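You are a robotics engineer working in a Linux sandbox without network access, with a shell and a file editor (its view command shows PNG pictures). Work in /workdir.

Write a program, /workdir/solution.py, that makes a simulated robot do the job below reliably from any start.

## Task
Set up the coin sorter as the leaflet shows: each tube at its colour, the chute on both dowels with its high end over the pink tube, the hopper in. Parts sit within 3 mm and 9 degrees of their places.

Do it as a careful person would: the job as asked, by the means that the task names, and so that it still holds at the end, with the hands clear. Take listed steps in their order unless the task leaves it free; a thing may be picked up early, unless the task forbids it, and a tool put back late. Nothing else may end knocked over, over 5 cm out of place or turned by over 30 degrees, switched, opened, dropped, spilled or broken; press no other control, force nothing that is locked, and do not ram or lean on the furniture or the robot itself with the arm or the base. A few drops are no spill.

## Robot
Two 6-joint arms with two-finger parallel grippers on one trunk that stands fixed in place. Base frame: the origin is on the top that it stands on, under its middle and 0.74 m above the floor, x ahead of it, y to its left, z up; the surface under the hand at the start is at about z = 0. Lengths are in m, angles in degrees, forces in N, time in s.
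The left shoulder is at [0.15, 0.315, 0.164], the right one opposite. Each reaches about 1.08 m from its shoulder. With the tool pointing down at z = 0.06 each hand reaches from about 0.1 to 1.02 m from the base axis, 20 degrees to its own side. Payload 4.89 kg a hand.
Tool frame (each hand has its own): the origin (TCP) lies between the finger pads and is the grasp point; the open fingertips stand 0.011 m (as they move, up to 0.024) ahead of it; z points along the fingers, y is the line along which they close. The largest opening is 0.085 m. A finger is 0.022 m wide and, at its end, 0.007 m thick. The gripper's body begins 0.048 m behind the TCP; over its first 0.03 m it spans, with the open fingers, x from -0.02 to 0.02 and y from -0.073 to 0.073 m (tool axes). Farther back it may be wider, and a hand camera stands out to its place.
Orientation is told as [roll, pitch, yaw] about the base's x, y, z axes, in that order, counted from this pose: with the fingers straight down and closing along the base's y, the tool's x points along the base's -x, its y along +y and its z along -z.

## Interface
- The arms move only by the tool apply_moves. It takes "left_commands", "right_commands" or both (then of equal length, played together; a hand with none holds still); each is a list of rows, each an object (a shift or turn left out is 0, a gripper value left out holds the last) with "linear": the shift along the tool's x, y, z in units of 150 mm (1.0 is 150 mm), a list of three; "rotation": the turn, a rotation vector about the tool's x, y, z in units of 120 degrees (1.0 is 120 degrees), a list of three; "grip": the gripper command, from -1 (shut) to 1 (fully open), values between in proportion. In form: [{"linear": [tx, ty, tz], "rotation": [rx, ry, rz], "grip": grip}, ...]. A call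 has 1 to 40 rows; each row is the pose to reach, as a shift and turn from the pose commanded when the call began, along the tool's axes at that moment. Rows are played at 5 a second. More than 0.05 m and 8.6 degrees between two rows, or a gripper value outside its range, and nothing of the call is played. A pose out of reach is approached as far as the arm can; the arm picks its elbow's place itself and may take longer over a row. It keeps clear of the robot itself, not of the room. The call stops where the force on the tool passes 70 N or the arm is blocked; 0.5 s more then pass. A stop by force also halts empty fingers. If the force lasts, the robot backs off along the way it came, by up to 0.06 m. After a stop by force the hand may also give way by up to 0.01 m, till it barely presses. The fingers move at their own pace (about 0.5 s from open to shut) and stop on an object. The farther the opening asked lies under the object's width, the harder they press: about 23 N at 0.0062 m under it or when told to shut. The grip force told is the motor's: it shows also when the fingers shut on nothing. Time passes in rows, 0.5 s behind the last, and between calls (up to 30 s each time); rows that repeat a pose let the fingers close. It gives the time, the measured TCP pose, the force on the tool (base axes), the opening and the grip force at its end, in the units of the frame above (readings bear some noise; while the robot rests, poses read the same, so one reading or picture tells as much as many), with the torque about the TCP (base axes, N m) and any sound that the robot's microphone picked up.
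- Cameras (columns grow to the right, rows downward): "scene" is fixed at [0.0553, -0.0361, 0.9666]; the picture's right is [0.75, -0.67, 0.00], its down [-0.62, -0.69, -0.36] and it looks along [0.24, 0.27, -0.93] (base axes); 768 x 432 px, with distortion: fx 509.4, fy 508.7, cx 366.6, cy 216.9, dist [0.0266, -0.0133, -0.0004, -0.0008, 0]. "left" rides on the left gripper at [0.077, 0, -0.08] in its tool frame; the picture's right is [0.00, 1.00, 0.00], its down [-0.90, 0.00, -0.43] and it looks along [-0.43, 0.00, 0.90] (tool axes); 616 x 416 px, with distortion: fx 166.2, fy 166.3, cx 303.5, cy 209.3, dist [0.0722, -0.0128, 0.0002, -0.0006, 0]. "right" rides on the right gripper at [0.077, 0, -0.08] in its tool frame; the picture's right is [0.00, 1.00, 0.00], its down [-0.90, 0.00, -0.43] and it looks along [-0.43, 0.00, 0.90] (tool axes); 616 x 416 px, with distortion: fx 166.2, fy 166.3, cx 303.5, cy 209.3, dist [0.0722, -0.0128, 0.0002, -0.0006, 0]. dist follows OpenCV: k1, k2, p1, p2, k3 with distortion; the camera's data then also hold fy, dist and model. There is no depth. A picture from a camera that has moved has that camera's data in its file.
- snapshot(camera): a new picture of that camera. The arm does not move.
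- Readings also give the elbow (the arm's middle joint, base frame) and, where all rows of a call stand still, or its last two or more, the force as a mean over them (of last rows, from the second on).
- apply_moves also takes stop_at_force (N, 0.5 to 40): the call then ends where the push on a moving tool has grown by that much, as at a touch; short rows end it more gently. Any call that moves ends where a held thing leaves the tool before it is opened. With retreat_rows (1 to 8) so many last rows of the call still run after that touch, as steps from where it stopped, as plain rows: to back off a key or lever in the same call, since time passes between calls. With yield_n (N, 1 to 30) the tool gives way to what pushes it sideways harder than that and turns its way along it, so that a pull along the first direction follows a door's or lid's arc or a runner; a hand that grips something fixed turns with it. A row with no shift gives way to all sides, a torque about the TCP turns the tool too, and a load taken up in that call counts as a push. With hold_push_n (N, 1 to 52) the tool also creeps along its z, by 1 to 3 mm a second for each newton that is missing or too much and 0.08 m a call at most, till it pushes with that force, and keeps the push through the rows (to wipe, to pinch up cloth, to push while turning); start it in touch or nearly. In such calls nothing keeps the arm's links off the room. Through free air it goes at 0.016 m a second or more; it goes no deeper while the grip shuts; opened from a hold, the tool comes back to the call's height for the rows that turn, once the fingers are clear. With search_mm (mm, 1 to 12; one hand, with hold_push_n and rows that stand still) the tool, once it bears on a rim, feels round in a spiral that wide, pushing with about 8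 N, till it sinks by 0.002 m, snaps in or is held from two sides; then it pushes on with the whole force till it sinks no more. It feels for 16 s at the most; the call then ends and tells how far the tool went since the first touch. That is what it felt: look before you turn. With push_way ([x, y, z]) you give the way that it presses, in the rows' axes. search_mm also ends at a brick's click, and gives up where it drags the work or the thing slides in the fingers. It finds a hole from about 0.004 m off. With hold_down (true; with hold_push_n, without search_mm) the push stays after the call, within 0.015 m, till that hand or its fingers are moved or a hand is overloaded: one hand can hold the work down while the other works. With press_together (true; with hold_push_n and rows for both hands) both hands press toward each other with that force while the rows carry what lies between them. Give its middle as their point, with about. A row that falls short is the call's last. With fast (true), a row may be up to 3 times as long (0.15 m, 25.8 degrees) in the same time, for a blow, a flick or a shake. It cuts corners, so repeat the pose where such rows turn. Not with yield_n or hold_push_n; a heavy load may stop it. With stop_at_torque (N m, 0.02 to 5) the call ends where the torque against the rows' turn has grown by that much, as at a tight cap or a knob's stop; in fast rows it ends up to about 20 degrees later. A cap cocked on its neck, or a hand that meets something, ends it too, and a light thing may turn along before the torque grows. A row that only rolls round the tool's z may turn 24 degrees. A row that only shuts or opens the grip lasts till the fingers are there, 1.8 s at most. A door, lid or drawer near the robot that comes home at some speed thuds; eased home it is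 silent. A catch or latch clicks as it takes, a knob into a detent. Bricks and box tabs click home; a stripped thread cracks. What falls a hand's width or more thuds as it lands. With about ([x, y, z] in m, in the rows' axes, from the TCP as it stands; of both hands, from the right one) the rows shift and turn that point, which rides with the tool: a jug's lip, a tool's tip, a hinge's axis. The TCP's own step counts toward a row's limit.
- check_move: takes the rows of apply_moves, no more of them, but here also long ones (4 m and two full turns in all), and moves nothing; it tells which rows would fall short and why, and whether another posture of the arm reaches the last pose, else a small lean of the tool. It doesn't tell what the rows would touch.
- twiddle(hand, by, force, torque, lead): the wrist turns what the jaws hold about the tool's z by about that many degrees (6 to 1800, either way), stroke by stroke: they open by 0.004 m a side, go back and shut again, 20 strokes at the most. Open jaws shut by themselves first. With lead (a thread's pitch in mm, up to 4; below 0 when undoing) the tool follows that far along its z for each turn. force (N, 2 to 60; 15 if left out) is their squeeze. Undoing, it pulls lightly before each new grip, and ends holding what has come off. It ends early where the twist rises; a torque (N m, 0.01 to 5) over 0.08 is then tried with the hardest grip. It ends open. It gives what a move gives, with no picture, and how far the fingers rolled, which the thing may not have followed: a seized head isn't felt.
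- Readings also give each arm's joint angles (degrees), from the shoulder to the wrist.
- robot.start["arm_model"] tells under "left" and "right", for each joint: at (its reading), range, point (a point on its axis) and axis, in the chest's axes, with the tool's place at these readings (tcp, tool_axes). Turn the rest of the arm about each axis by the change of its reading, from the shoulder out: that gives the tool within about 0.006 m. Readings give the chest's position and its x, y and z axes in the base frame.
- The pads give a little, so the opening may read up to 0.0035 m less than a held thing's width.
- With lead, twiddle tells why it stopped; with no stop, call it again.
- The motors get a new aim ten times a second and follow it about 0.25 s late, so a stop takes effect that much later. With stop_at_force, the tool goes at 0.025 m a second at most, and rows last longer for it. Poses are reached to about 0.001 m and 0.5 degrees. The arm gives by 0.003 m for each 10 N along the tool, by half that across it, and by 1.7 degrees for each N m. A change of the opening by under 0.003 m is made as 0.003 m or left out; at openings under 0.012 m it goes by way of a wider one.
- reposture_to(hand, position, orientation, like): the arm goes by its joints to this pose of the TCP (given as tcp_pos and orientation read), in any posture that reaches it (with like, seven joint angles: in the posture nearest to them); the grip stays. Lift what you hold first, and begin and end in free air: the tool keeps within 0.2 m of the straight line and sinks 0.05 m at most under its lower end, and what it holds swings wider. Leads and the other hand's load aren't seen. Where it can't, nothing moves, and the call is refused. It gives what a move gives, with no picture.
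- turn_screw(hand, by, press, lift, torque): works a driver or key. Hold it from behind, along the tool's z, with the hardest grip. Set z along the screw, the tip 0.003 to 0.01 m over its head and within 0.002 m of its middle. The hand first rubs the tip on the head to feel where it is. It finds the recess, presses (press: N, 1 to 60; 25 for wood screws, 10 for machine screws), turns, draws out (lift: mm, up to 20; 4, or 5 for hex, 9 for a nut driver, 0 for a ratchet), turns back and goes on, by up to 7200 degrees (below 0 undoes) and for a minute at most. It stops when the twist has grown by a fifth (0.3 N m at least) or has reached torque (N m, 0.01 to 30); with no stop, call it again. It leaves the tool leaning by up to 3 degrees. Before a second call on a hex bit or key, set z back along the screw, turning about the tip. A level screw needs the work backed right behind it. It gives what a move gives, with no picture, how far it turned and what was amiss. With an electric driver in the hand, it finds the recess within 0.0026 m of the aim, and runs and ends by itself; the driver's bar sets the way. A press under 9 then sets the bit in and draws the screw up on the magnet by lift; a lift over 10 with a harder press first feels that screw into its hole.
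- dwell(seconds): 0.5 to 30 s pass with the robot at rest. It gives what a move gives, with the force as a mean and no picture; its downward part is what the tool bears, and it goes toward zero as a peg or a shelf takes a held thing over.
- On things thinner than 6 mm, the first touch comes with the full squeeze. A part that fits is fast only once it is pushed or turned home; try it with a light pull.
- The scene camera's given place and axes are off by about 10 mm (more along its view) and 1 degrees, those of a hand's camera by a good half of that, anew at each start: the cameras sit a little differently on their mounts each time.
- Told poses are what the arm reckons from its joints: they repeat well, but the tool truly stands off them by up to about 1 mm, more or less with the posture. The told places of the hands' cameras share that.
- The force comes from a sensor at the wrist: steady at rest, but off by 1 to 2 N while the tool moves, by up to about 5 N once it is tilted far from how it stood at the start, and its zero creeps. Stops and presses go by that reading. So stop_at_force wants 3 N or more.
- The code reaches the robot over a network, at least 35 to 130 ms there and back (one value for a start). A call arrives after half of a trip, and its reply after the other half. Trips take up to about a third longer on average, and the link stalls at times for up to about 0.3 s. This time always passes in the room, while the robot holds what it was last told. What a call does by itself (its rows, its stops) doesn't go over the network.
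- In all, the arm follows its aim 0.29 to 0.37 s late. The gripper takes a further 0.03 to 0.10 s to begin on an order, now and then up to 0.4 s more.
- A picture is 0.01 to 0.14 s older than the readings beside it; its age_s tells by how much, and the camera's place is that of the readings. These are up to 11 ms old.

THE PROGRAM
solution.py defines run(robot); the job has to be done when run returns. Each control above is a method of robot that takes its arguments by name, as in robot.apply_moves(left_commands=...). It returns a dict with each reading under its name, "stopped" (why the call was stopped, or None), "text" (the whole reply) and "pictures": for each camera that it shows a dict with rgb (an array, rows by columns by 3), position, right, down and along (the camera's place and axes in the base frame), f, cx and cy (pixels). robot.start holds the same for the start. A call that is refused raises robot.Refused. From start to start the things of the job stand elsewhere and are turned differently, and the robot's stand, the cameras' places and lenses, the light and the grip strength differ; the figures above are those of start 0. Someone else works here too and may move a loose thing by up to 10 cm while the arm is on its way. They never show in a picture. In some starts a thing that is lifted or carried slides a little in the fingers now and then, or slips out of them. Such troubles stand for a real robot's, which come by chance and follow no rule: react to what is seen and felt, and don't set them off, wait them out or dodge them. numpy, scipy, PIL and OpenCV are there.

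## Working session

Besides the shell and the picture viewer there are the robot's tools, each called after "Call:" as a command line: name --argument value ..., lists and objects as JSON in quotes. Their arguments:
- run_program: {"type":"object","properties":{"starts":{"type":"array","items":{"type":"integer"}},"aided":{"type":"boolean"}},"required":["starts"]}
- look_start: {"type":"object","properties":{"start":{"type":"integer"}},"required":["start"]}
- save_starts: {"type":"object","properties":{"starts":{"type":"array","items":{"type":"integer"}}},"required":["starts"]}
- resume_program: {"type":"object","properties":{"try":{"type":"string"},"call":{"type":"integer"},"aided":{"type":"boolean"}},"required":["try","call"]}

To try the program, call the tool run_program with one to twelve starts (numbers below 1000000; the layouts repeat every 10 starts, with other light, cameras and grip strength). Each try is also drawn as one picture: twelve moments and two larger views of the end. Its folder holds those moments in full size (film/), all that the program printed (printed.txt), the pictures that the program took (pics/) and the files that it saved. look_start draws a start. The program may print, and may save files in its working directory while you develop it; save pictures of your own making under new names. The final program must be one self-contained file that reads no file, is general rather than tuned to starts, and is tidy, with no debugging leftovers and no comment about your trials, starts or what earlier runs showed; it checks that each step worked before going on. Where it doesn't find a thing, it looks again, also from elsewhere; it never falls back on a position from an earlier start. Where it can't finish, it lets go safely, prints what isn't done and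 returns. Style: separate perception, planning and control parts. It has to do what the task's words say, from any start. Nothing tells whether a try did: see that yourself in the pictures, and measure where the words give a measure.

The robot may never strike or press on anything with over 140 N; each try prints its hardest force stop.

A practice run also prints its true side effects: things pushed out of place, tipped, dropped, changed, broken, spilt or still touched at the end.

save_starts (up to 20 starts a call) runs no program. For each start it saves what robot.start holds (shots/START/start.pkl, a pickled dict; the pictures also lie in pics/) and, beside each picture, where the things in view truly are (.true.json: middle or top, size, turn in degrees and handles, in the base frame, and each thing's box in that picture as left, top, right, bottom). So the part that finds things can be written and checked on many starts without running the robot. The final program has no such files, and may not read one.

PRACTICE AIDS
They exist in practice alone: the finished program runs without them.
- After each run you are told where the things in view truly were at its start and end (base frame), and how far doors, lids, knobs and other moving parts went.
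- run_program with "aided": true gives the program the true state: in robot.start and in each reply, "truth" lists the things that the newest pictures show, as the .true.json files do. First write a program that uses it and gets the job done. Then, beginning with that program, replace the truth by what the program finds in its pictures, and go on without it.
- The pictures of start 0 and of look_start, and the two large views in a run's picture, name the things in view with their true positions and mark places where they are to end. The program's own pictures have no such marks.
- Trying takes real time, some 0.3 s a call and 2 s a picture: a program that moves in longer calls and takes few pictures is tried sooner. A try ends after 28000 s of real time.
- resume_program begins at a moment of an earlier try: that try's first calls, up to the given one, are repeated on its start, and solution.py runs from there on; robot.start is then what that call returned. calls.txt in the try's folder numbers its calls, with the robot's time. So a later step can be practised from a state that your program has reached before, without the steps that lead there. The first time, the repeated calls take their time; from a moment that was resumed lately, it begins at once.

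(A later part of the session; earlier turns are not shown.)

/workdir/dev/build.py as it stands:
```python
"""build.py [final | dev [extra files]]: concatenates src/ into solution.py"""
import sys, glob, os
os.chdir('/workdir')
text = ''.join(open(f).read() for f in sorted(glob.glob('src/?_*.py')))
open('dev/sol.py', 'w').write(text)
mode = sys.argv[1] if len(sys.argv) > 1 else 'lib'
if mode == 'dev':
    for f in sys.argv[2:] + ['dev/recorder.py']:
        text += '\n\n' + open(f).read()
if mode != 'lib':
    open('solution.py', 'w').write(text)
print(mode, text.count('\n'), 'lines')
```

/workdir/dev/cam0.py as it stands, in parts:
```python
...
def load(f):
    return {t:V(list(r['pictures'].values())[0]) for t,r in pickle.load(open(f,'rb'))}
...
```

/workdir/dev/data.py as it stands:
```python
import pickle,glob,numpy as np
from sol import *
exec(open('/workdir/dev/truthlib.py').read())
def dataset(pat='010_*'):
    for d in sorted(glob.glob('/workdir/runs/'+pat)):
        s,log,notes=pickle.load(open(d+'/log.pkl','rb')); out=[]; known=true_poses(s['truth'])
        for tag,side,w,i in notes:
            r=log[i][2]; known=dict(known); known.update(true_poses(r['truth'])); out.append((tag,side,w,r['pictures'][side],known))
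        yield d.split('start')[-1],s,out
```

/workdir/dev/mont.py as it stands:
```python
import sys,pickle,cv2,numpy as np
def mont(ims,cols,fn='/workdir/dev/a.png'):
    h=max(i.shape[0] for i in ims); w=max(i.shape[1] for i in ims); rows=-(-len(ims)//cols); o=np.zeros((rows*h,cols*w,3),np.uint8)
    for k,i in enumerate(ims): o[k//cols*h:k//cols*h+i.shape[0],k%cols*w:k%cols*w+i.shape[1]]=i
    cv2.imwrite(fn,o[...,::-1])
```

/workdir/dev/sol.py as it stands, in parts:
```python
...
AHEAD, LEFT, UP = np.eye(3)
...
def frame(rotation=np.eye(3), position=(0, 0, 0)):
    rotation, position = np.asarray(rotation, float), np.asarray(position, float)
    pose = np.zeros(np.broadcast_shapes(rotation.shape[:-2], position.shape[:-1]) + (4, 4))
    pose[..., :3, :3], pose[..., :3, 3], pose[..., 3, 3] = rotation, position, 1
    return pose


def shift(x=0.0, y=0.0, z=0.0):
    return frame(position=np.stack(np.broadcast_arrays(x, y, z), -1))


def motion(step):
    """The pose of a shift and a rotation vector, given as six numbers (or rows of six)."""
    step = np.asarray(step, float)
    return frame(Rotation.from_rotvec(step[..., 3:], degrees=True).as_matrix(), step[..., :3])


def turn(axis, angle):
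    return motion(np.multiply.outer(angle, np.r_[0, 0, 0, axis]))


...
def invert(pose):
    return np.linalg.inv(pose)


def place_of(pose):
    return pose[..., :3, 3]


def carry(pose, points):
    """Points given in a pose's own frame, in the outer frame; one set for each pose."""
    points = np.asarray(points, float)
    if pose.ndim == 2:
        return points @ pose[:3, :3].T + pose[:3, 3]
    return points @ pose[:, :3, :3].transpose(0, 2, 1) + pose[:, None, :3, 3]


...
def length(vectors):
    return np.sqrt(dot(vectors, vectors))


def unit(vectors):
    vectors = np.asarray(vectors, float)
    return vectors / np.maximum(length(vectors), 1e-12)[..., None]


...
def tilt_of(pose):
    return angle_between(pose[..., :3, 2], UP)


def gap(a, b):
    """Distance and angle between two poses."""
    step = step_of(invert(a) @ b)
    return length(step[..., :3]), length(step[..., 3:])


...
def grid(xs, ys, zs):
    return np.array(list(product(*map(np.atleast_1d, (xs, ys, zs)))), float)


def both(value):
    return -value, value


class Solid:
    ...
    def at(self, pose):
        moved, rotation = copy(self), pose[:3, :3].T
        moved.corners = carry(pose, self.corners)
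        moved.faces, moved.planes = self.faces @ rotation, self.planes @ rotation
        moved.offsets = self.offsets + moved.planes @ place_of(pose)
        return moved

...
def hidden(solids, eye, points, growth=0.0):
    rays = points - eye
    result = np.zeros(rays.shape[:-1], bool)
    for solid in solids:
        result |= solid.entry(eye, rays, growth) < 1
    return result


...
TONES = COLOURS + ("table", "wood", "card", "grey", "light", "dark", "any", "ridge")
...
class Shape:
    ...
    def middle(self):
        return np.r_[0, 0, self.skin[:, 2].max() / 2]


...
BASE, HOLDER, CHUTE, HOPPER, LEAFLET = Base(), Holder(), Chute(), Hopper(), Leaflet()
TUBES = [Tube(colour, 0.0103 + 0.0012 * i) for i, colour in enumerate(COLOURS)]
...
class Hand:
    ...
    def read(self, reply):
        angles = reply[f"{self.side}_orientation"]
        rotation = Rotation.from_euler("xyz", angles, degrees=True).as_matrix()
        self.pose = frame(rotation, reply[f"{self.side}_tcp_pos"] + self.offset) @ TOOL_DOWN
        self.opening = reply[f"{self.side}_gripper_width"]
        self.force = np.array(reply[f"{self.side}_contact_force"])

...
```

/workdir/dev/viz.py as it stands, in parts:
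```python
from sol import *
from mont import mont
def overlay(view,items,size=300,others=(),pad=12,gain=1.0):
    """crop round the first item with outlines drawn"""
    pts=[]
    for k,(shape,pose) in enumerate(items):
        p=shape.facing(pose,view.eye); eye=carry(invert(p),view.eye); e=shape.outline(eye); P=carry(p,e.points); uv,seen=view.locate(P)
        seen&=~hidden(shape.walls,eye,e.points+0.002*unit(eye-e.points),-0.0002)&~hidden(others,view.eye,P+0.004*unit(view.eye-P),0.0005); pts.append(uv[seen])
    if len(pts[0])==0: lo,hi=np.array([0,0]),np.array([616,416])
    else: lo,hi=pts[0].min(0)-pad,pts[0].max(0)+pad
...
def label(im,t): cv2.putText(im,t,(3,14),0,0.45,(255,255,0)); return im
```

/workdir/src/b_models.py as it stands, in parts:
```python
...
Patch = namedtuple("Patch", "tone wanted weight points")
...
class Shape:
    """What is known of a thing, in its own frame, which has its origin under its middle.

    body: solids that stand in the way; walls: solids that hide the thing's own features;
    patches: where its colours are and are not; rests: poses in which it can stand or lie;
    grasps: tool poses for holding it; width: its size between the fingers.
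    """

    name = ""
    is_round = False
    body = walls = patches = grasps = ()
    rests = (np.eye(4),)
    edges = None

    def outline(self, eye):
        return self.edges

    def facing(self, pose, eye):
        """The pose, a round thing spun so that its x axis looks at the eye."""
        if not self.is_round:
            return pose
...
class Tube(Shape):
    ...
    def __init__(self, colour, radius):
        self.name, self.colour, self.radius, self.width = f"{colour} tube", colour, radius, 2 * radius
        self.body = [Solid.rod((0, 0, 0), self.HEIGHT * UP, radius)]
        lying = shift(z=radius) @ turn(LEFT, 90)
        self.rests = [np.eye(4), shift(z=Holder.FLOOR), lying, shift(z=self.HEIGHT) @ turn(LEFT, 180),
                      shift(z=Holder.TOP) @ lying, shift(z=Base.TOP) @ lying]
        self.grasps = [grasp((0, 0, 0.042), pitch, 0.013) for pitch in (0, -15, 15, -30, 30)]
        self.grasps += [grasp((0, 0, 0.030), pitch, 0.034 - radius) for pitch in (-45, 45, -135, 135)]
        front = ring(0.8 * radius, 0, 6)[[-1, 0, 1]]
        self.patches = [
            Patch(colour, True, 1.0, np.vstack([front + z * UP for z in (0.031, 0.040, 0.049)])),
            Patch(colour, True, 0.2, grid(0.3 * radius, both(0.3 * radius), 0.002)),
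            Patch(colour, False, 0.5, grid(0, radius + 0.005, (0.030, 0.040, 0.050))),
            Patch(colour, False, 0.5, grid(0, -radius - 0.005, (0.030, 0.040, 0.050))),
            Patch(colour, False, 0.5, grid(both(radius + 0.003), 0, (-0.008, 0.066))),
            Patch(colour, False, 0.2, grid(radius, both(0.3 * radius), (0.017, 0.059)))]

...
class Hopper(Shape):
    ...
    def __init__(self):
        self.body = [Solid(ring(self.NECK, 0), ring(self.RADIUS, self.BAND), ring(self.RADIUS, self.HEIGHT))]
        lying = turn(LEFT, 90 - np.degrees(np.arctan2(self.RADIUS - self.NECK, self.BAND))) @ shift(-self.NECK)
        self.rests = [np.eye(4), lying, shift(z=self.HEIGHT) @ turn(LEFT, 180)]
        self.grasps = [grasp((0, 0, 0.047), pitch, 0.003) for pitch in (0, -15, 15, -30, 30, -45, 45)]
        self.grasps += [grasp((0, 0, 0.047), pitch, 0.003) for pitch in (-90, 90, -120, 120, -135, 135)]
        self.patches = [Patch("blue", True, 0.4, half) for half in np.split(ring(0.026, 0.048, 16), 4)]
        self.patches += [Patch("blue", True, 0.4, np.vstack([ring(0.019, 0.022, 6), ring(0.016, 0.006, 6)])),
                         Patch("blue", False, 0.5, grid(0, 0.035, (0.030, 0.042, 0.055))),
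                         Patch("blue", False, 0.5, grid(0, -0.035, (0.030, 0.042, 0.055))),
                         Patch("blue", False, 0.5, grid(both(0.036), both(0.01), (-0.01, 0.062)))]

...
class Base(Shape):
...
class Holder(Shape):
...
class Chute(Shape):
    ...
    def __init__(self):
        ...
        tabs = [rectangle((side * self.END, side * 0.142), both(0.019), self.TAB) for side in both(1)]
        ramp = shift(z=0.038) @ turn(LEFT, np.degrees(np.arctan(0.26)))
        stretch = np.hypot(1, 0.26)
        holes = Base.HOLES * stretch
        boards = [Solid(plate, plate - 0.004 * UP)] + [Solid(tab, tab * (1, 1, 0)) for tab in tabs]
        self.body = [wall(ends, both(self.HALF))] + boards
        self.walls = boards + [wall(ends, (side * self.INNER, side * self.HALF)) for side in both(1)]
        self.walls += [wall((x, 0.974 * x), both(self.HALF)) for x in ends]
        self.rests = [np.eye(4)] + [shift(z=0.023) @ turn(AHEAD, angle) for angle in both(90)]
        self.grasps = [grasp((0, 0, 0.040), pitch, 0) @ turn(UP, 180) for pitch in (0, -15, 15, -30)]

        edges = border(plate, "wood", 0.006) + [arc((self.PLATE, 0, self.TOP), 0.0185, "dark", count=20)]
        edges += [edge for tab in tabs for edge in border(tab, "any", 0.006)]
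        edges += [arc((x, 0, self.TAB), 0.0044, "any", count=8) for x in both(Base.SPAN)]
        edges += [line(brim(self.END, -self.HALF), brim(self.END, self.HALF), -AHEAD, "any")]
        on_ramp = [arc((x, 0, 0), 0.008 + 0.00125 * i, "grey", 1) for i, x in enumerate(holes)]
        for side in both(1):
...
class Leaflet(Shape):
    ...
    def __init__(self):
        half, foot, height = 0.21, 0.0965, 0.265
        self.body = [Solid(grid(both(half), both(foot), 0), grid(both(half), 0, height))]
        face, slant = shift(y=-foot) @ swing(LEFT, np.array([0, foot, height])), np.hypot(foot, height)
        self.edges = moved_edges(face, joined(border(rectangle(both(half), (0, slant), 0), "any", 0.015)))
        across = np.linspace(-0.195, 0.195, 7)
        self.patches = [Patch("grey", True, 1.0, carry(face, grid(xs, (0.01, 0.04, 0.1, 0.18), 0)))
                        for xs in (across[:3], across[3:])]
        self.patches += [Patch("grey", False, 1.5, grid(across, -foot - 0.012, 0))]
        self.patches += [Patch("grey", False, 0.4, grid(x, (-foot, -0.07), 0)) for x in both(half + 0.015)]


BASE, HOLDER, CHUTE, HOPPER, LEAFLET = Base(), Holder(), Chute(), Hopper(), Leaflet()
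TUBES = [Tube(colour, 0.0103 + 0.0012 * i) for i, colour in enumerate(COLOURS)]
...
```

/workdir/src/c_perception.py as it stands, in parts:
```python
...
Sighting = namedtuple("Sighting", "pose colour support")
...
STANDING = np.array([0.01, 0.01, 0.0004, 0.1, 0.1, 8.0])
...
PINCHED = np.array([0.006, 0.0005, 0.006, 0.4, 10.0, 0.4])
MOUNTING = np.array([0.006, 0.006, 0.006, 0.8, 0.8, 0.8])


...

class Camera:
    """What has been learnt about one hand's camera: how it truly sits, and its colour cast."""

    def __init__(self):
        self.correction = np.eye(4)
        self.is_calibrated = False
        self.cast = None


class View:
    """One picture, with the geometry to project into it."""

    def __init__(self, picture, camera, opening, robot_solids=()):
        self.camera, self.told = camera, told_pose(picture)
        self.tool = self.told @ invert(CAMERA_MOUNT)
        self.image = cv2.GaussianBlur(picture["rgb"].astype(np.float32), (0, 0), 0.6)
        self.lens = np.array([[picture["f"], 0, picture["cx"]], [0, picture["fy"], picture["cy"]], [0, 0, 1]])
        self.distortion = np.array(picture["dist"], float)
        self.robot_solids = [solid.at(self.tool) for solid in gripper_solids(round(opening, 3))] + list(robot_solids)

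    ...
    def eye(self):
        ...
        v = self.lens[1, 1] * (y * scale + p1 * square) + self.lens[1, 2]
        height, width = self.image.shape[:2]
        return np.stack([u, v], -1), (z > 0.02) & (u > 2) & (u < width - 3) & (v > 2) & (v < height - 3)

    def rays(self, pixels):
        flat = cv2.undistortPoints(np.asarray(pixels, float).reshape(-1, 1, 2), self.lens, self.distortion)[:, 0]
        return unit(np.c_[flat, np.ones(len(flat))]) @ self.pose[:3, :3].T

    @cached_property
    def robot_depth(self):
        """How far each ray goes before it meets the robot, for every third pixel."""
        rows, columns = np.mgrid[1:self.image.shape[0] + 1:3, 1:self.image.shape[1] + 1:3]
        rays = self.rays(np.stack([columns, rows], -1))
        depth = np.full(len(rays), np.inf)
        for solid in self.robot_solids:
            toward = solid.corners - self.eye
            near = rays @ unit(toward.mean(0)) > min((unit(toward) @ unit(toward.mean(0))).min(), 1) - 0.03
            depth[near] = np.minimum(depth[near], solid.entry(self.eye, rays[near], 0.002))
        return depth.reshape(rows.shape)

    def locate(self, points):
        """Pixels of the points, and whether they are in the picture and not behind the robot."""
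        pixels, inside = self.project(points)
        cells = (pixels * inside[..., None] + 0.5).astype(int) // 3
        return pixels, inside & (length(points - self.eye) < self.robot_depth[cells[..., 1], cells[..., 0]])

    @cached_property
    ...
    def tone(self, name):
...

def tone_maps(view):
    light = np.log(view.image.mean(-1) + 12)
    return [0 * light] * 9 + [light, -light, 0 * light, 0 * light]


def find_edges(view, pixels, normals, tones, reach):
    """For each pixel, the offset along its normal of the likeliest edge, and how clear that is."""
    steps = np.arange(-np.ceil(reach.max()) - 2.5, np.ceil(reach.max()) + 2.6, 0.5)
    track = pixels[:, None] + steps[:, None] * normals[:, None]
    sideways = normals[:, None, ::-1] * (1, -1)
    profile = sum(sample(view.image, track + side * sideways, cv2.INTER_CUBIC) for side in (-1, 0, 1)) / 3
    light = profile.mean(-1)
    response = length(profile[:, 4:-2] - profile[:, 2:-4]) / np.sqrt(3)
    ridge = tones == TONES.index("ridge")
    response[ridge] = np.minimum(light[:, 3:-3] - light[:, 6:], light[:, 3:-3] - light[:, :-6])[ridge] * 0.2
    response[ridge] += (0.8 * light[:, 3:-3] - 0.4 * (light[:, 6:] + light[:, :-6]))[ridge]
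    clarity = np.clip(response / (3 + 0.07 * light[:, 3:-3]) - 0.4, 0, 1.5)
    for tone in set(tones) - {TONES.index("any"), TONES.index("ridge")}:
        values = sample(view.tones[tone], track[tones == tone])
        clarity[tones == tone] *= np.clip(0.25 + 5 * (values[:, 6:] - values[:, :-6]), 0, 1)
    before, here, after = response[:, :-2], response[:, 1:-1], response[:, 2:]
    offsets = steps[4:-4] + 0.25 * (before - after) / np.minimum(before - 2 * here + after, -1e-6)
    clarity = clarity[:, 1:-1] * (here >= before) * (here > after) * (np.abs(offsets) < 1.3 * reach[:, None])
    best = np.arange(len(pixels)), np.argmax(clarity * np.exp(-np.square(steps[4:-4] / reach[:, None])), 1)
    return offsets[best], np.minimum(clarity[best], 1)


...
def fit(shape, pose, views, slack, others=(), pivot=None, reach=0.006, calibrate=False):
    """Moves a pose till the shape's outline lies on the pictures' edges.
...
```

View /workdir/dev/a.png

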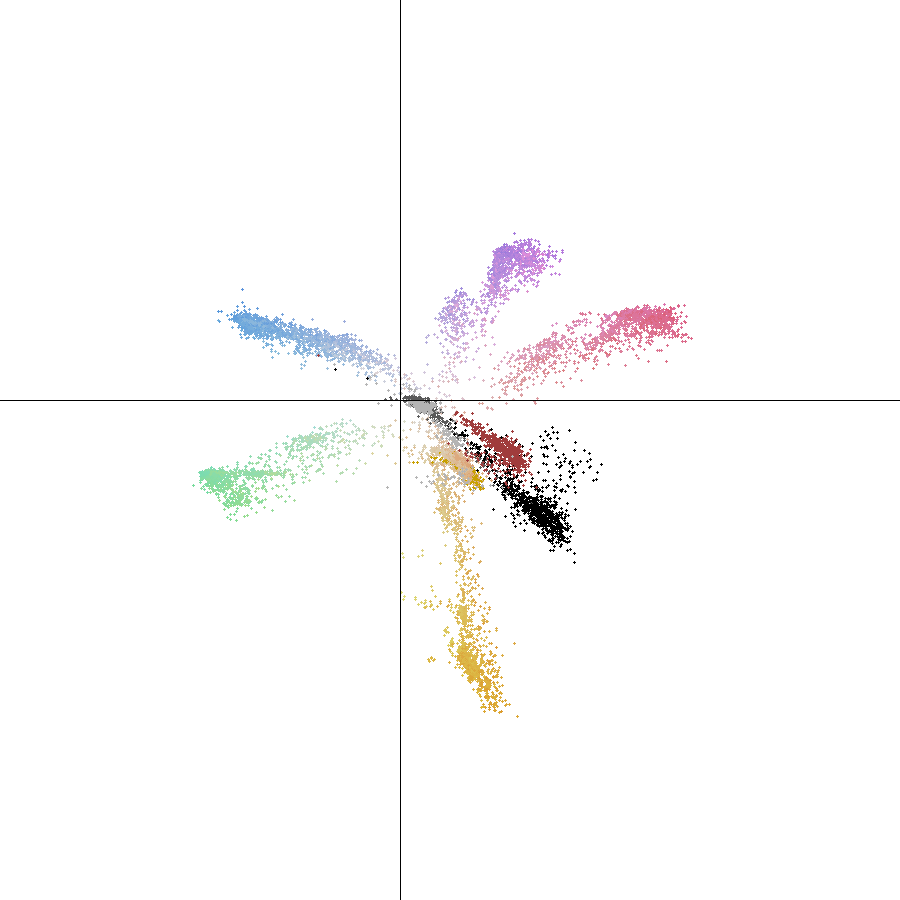

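```bash
cd /workdir; python - <<'EOF'
s=open('src/c_perception.py').read()
a=s.index("def tone_maps(view):"); b=s.index("def find_edges")
s=s[:a]+s[b:]
s=s.replace("""    @cached_property
    def tones(self):
        return tone_maps(self)
""",'''    @cached_property
    def tones(self):
        """One map for each tone: how well the pixels match it."""
        chroma, brightness = chroma_of(self.image) - self.camera.cast, self.image.mean(-1)
        lit = np.clip((brightness - 8) / 14, 0, 1)
        maps = {tone: lit * likeness(chroma, *SHADES[tone]) for tone in SHADES}
        maps["grey"] *= np.clip((brightness - 30) / 30, 0, 1)
        maps["light"] = np.log(brightness + 12)
        maps["dark"] = -maps["light"]
        return np.array([maps[tone] for tone in TONES[:-2]], np.float32)
''')
s=s.replace('''MOUNTING = np.array([0.006, 0.006, 0.006, 0.8, 0.8, 0.8])
''','''MOUNTING = np.array([0.006, 0.006, 0.009, 0.8, 0.8, 0.8])

# Colours as log(red / green) and log(blue / green): the palest and the deepest shade, and a spread.
SHADES = {"pink": ((0.36, 0.15), (0.78, 0.31), 0.075), "yellow": ((0.13, -0.48), (0.27, -1.35), 0.075),
          "green": ((-0.21, -0.14), (-0.58, -0.32), 0.08), "blue": ((-0.16, 0.17), (-0.52, 0.31), 0.06),
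          "purple": ((0.14, 0.30), (0.36, 0.60), 0.08), "table": ((0.19, -0.09), (0.31, -0.21), 0.04),
          "wood": ((0.11, -0.18), (0.18, -0.27), 0.04), "card": ((0.30, -0.30), (0.42, -0.46), 0.05),
          "grey": ((0.01, 0.02), (0.06, -0.03), 0.045)}
COMMONEST_SHADES = np.array([(0.27, -0.17), (0.15, -0.22), (0.05, -0.02)])
WORK_AREA = np.array([(-0.03, -0.45), (0.66, 0.98)])
''')
s=s.replace('''class Camera:
''','''def chroma_of(image):
    logs = np.log(image + 6)
    return logs[..., ::2] - logs[..., 1:2]


def likeness(chroma, palest, deepest, spread):
    span = np.subtract(deepest, palest, dtype=np.float32)
    offset = chroma - np.float32(palest)
    offset -= np.clip(offset @ span / (span @ span), 0, 1)[..., None] * span
    return np.exp(-0.5 * (offset[..., 0] ** 2 + offset[..., 1] ** 2) / spread ** 2)


class Camera:
''')
s=s.replace('''        self.cast = None

''','''        self.cast = None

    def balance(self, image):
        """Finds the cast at which a view of the table shows most table top, light wood and white."""
        pixels = image[::4, ::4].reshape(-1, 3)
        chroma = chroma_of(pixels[(pixels.mean(1) > 45) & (pixels.max(1) < 245)])
        casts = grid(*[np.arange(-0.2, 0.2, 0.008)] * 2, 0)[:, :2]
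        counts = np.histogram2d(*chroma.T, 200, [(-0.8, 0.8)] * 2)[0]
        cells = ((casts[:, None] + COMMONEST_SHADES + 0.8) / 0.008).astype(int)
        density = cv2.GaussianBlur(counts, (0, 0), 2)[cells[..., 0], cells[..., 1]]
        self.cast = np.float32(casts[np.argmax(np.log(density + 1).sum(1))])

''')
s=s.replace('''        self.lens = np.array(''','''        if camera.cast is None:
            camera.balance(self.image)
        self.lens = np.array(''')
s+='''

def colour_match(shape, poses, views, others=()):
    """For each pose, how well the pictures show the shape's colours there and not around it."""
    points = np.vstack([patch.points for patch in shape.patches])
    member = np.repeat(np.eye(len(shape.patches)), [len(patch.points) for patch in shape.patches], 0)
    tones, wanted, weights = np.array([(TONES.index(p.tone), p.wanted, p.weight) for p in shape.patches]).T
    hits, counts = np.zeros((2, len(poses), len(weights)))
    for view in views:
        facing = shape.facing(poses, view.eye)
        places = carry(facing, points)
        pixels, seen = view.locate(places)
        eyes = carry(invert(facing), view.eye[None])
        seen &= ~hidden(shape.walls, eyes, points + 0.002 * unit(eyes - points), -0.0003)
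        seen &= ~hidden(others, view.eye, places + 0.004 * unit(view.eye - places))
        columns, rows = np.moveaxis((pixels * seen[..., None] + 0.5).astype(int), -1, 0)
        trust = seen * np.minimum(0.35 / length(places - view.eye), 1.5) ** 2
        hits += (trust * view.tones[(member @ tones).astype(int), rows, columns]) @ member
        counts += trust @ member
    shares = (np.where(wanted, hits, counts - hits) + np.where(wanted, 0.06, 0.15)) / (counts + 0.2)
    return np.exp(np.log(0.05 + 0.95 * shares) @ weights / weights.sum())


def guesses(shape, views, area, rests, random, count=3000):
    """Poses at rest in the area that put one of the shape's coloured spots on a pixel of that colour."""
    patches = [patch for patch in shape.patches if patch.wanted]
    poses = []
    for view, patch in product(views, patches):
        pixels = np.argwhere(view.tone(patch.tone) > 0.45)[:, ::-1]
        if len(pixels) == 0:
            continue
        rays = view.rays(pixels[random.integers(len(pixels), size=2 * count)])
        spun = turn(UP, random.uniform(0, 360, len(rays))) @ rests[random.integers(len(rests), size=len(rays))]
        spots = np.einsum("nij,nj->ni", spun[:, :3, :3], random.choice(patch.points, len(rays))) + place_of(spun)
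        distances = (spots[:, 2] - view.eye[2]) / np.minimum(rays[:, 2], -1e-3)
        placed = frame(position=view.eye + distances[:, None] * rays - spots) @ spun
        middles = carry(placed, shape.middle[None])[:, 0, :2]
        inside = np.all((middles > area[0]) & (middles < area[1]), 1) & (distances > 0)
        poses += list(placed[inside][:2 * count // (len(views) * len(patches))])
    return np.array(poses)


def distinct(shape, poses, scores, count, cell):
    """The best poses, no two of which put the shape's two ends into the same cells."""
    order = np.argsort(-scores)
    ends = (0.06 * UP, 0 * UP) if shape.is_round else (0.05 * AHEAD, -0.05 * AHEAD)
    cells = carry(poses[order], ends).reshape(len(poses), -1) // cell
    return poses[order[np.sort(np.unique(cells, axis=0, return_index=True)[1])[:count]]]


def search(shape, views, others=(), area=WORK_AREA, rests=None):
    """The best sighting of a thing that rests somewhere in the area, or None."""
    random = np.random.default_rng(2)
    poses = guesses(shape, views, area, np.array(shape.rests if rests is None else rests), random)
    if len(poses) == 0:
        return None
    for spread, kept in ((0.01, 60), (0.006, 40), (0.004, 25), (0.003, 15), (0.002, 10), (0.001, 10)):
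        poses = distinct(shape, poses, colour_match(shape, poses, views), kept, 0.02)
        poses = np.repeat(poses, 600 // kept, 0)
        steps = random.normal(size=(len(poses), 6)) * spread * (1, 1, 0, 0, 0, 60 / length(shape.skin).max())
        steps[::600 // kept] = 0
        pivots = frame(position=carry(poses, shape.middle[None])[:, 0])
        poses = pivots @ motion(steps) @ invert(pivots) @ poses
    poses = distinct(shape, poses, colour_match(shape, poses, views), 10, 0.02)
    poses = distinct(shape, poses, colour_match(shape, poses, views, others), 5, 0.02)
    return max((sight(shape, pose, views, others, STANDING) for pose in poses), key=merit)


def sight(shape, pose, views, others, slack, pivot=None, reach=0.005):
    pose, support = fit(shape, pose, views, slack, others, pivot, reach)
    return Sighting(pose, colour_match(shape, pose[None], views, others)[0], support)


def merit(sighting):
    return sighting.colour * (0.3 + sighting.support) if sighting else 0.0
'''
open('src/c_perception.py','w').write(s)
EOF
python dev/build.py; cd dev; cat > t5.py <<'EOF'
from data import *
from viz import *
import time,sys
cal=pickle.load(open('cal.pkl','rb')); S,_=pickle.load(open('col.pkl','rb'))
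ims=[]
for n,s,out in dataset():
    for side in ('right','left')[:int(sys.argv[1])]:
        cam=Camera(); vs=[(o,View(o[3],cam,o[2])) for o in out if o[1]==side and o[0]=='survey']
        tr=vs[-1][0][4]; views=[v for o,v in vs]
        ce=np.median(chroma_of(np.vstack(S['base:wood'][n,side])),0)-(0.15,-0.22)-cam.cast
        line_='%s%s cast %s'%(n,side[0],ce.round(2)); t=time.time(); found={}
        for sh in [BASE,LEAFLET,HOLDER,CHUTE,HOPPER]+TUBES:
            oth=[x.at(p) for k,p in found.items() for x in k.body]
            r=search(sh,views,oth)
            if sh is BASE: cam.correction=cal[n,side][0]
            if r is None: line_+=' | none'; continue
            found[sh]=r.pose
            if sh in tr:
                e=length(carry(r.pose,sh.middle)-carry(tr[sh],sh.middle))*1000; a=tilt_of(r.pose) if sh.is_round else gap(r.pose,tr[sh])[1]
                if sh in(HOLDER,LEAFLET): a=min(a,180-a)
            else: e=a=-1
            bad=e>(12 if sh is BASE else 6) or a>4
            line_+=' |%s %.2f %.2f'%(sh.name[:3],r.colour,r.support)+(' BAD %.0f %.0f'%(e,a) if bad else '')
            if bad: ims.append(label(overlay(views[1],[(sh,r.pose),(sh,tr[sh])],200,pad=25),n+side[0]+sh.name))
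        print(line_,'%.0fs'%(time.time()-t),flush=True)
if ims: mont(ims[:24],6)
EOF
python t5.py 1
```

```text
lib 1103 lines
10r cast [ 0. -0.] |bas 0.94 0.59 |lea 0.81 0.05 BAD 484 72 |hol 0.86 0.83 |chu 0.51 0.10 BAD 360 158 |hop 0.90 0.52 |pin 0.78 0.29 |yel 0.77 0.48 |gre 0.79 0.43 |blu 0.83 0.43 |pur 0.79 0.30 5s
11r cast [ 0.01 -0.02] |bas 0.96 0.61 |lea 0.81 0.14 BAD 612 85 |hol 0.97 0.83 |chu 0.83 0.52 |hop 0.90 0.55 |pin 0.84 0.42 |yel 0.89 0.42 |gre 0.83 0.51 |blu 0.66 0.13 BAD 10 0 |pur 0.77 0.41 5s
12r cast [ 0.01 -0.01] |bas 0.94 0.47 |lea 0.76 0.49 BAD 70 0 |hol 0.97 0.78 |chu 0.56 0.12 BAD 117 129 |hop 0.91 0.52 |pin 0.83 0.37 |yel 0.82 0.38 |gre 0.86 0.52 |blu 0.81 0.44 |pur 0.80 0.40 5s
13r cast [ 0.01 -0.01] |bas 0.94 0.55 |lea 0.78 0.50 BAD 601 88 |hol 0.93 0.83 |chu 0.52 0.11 BAD 353 154 |hop 0.91 0.59 |pin 0.79 0.16 BAD 451 90 |yel 0.81 0.47 |gre 0.86 0.55 |blu 0.87 0.50 |pur 0.74 0.51 5s
15r cast [-0.    0.01] |bas 0.81 0.55 |lea 0.85 0.68 |hol 0.88 0.84 |chu 0.54 0.05 BAD 257 90 |hop 0.86 0.51 |pin 0.74 0.15 BAD 450 90 |yel 0.76 0.16 BAD 596 90 |gre 0.76 0.57 |blu 0.80 0.54 |pur 0.70 0.25 5s
16r cast [-0.    0.01] |bas 0.86 0.31 |lea 0.78 0.52 BAD 35 0 |hol 0.88 0.80 |chu 0.82 0.53 |hop 0.77 0.55 |pin 0.82 0.44 |yel 0.80 0.49 |gre 0.76 0.10 BAD 916 90 |blu 0.78 0.20 BAD 229 90 |pur 0.77 0.09 BAD 19 90 5s
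17r cast [ 0.01 -0.02] |bas 0.72 0.23 |lea 0.84 0.35 BAD 514 87 |hol 0.96 0.72 |chu 0.51 0.15 BAD 34 20 |hop 0.91 0.47 |pin 0.75 0.47 |yel 0.75 0.36 |gre 0.77 0.34 |blu 0.68 0.23 BAD 2 180 |pur 0.77 0.31 5s
18r cast [ 0.01 -0.01] |bas 0.95 0.54 |lea 0.84 0.08 BAD 55 6 |hol 0.92 0.83 |chu 0.90 0.55 |hop 0.91 0.52 |pin 0.85 0.40 |yel 0.81 0.41 |gre 0.79 0.44 |blu 0.84 0.42 |pur 0.76 0.39 5s
19r cast [ 0.01 -0.01] |bas 0.91 0.42 |lea 0.79 0.49 BAD 70 0 |hol 0.89 0.86 |chu 0.55 0.16 BAD 22 12 |hop 0.89 0.61 |pin 0.85 0.49 |yel 0.84 0.46 |gre 0.84 0.33 BAD 0 180 |blu 0.82 0.57 |pur 0.75 0.48 5s
24r cast [-0. -0.] |bas 0.88 0.40 |lea 0.79 0.44 BAD 80 0 |hol 0.95 0.81 |chu 0.54 0.12 BAD 95 109 |hop 0.90 0.44 |pin 0.79 0.52 |yel 0.78 0.32 |gre 0.80 0.52 |blu 0.76 0.45 |pur 0.81 0.54 5s
```

```bash
cd /workdir; python - <<'EOF'
s=open('src/c_perception.py').read()
a=s.index("def guesses("); b=s.index("def distinct")
s=s[:a]+'''def guesses(shape, views, others, area, rests, random):
    """Poses at rest in the area that put one of the shape's coloured spots on a pixel of that colour."""
    patches = [patch for patch in shape.patches if patch.wanted and patch.weight >= 0.4]
    count = (5000 if shape.is_round else 16000) // (len(views) * len(patches))
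    poses = []
    for view, patch in product(views, patches):
        mask = np.float32(view.tone(patch.tone) > 0.45)
        if not mask.any():
            continue
        chances = 1 / np.sqrt(cv2.blur(mask, (31, 31))[mask > 0])
        rays = view.rays(random.choice(np.argwhere(mask)[:, ::-1], 6 * count, p=chances / chances.sum()))
        spun = turn(UP, random.uniform(0, 360, len(rays))) @ random.choice(rests, len(rays))
        spots = np.einsum("nij,nj->ni", spun[:, :3, :3], random.choice(patch.points, len(rays))) + place_of(spun)
        places = view.eye + rays * ((spots[:, 2] - view.eye[2]) / np.minimum(rays[:, 2], -1e-3))[:, None]
        placed = frame(position=places - spots) @ spun
        middles = carry(placed, shape.middle[None])[:, 0, :2]
        usable = np.all((middles > area[0]) & (middles < area[1]), 1) & (spots[:, 2] < view.eye[2])
        usable[usable] = ~hidden(others, view.eye, places[usable] + 0.004 * UP)
        poses += list(placed[usable][:count])
    return np.array(poses)


'''+s[b:]
s=s.replace("guesses(shape, views, area, np.array(shape.rests if rests is None else rests), random)","guesses(shape, views, others, area, np.array(rests or shape.rests), random)")
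s=s.replace("((0.01, 60), (0.006, 40), (0.004, 25), (0.003, 15), (0.002, 10), (0.001, 10))","((0.008, 100), (0.006, 60), (0.004, 40), (0.003, 25), (0.002, 15), (0.001, 10))")
s=s.replace("np.repeat(poses, 600 // kept, 0)","np.repeat(poses, 1200 // kept, 0)").replace("steps[::600 // kept]","steps[::1200 // kept]")
s=s.replace("colour_match(shape, poses, views, others), 5, 0.02)","colour_match(shape, poses, views, others), 6, 0.02)")
open('src/c_perception.py','w').write(s)
s=open('src/b_models.py').read()
a=s.index("        across = np.linspace(-0.195"); b=s.index("BASE, HOLDER, CHUTE")
s=s[:a]+'''        across = np.linspace(-0.18, 0.18, 7)
        self.patches = [Patch("grey", True, 1.0, carry(face, grid(across, (0.008, 0.03, 0.1, 0.18), 0))),
                        Patch("grey", False, 1.0, grid(across, -foot - 0.012, 0))]
        for side in both(1):
            self.patches += [Patch("grey", True, 0.5, carry(face, grid(side * (half - 0.012), (0.01, 0.025), 0))),
                             Patch("grey", False, 0.7, grid(side * (half + 0.012), (-foot, 0.005 - foot), 0))]


'''+s[b:]
s=s.replace("""    patches: where its colours are and are not; rests: poses in which it can stand or lie;
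""","""    patches: where its colours are and are not; stands, falls: poses in which it rests upright or not;
""").replace("""    body = walls = patches = grasps = ()
    rests = (np.eye(4),)
""","""    body = walls = patches = grasps = falls = ()
    stands = (np.eye(4),)
""")
s=s.replace("""        self.rests = [np.eye(4), shift(z=Holder.FLOOR), lying, shift(z=self.HEIGHT) @ turn(LEFT, 180),
                      shift(z=Holder.TOP) @ lying, shift(z=Base.TOP) @ lying]""","""        self.stands = np.eye(4), shift(z=Holder.FLOOR)
        self.falls = lying, shift(z=Holder.TOP) @ lying, shift(z=Base.TOP) @ lying, shift(z=self.HEIGHT) @ turn(LEFT, 180)""")
s=s.replace("self.rests = [np.eye(4), lying, shift(z=self.HEIGHT) @ turn(LEFT, 180)]","self.falls = lying, shift(z=self.HEIGHT) @ turn(LEFT, 180)")
s=s.replace("self.rests = [np.eye(4)] + [shift(z=0.023) @ turn(AHEAD, angle) for angle in both(90)]","self.falls = tuple(shift(z=0.023) @ turn(AHEAD, angle) for angle in both(90))")
open('src/b_models.py','w').write(s)
s=open('src/c_perception.py').read()
s=s.replace("rests or shape.rests","rests or shape.stands")
open('src/c_perception.py','w').write(s)
EOF
python dev/build.py; cd dev; python t5.py 1
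```

```text
lib 1107 lines
10r cast [ 0. -0.] |bas 0.94 0.59 |lea 0.91 0.71 |hol 0.86 0.84 |chu 0.90 0.54 |hop 0.90 0.53 |pin 0.78 0.29 |yel 0.77 0.48 |gre 0.79 0.43 |blu 0.83 0.43 |pur 0.75 0.42 10s
11r cast [ 0.01 -0.02] |bas 0.96 0.61 |lea 0.92 0.62 |hol 0.97 0.83 |chu 0.83 0.52 |hop 0.90 0.56 |pin 0.84 0.42 |yel 0.89 0.42 |gre 0.83 0.51 |blu 0.66 0.14 BAD 10 0 |pur 0.77 0.41 10s
12r cast [ 0.01 -0.01] |bas 0.94 0.47 |lea 0.92 0.67 |hol 0.97 0.78 |chu 0.88 0.60 |hop 0.91 0.52 |pin 0.83 0.37 |yel 0.82 0.38 |gre 0.85 0.51 |blu 0.81 0.44 |pur 0.80 0.40 10s
13r cast [ 0.01 -0.01] |bas 0.94 0.55 |lea 0.92 0.71 |hol 0.93 0.83 |chu 0.85 0.62 |hop 0.91 0.59 |pin 0.74 0.45 |yel 0.81 0.47 |gre 0.86 0.55 |blu 0.87 0.50 |pur 0.74 0.50 9s
15r cast [-0.    0.01] |bas 0.81 0.55 |lea 0.92 0.68 |hol 0.88 0.84 |chu 0.50 0.43 |hop 0.86 0.52 |pin 0.70 0.28 |yel 0.66 0.11 BAD 573 0 |gre 0.76 0.57 |blu 0.80 0.54 |pur 0.70 0.25 10s
16r cast [-0.    0.01] |bas 0.86 0.31 |lea 0.88 0.62 |hol 0.88 0.80 |chu 0.82 0.54 |hop 0.77 0.56 |pin 0.82 0.44 |yel 0.80 0.49 |gre 0.57 0.10 BAD 998 0 |blu 0.75 0.35 BAD 6 0 |pur 0.73 0.49 10s
17r cast [ 0.01 -0.02] |bas 0.72 0.25 |lea 0.91 0.59 |hol 0.96 0.72 |chu 0.80 0.46 |hop 0.91 0.47 |pin 0.75 0.47 |yel 0.75 0.36 |gre 0.77 0.34 |blu 0.77 0.32 |pur 0.78 0.31 10s
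18r cast [ 0.01 -0.01] |bas 0.95 0.54 |lea 0.93 0.57 |hol 0.92 0.83 |chu 0.90 0.55 |hop 0.91 0.52 |pin 0.85 0.40 |yel 0.81 0.41 |gre 0.79 0.44 |blu 0.84 0.42 |pur 0.76 0.39 10s
19r cast [ 0.01 -0.01] |bas 0.91 0.41 |lea 0.88 0.56 BAD 8 0 |hol 0.89 0.86 |chu 0.80 0.66 |hop 0.89 0.61 |pin 0.85 0.49 |yel 0.84 0.46 |gre 0.55 0.38 |blu 0.82 0.57 |pur 0.75 0.48 10s
24r cast [-0. -0.] |bas 0.88 0.40 |lea 0.74 0.15 BAD 164 30 |hol 0.95 0.81 |chu 0.47 0.50 |hop 0.90 0.44 |pin 0.79 0.52 |yel 0.78 0.43 |gre 0.80 0.52 |blu 0.76 0.45 |pur 0.81 0.54 10s
```

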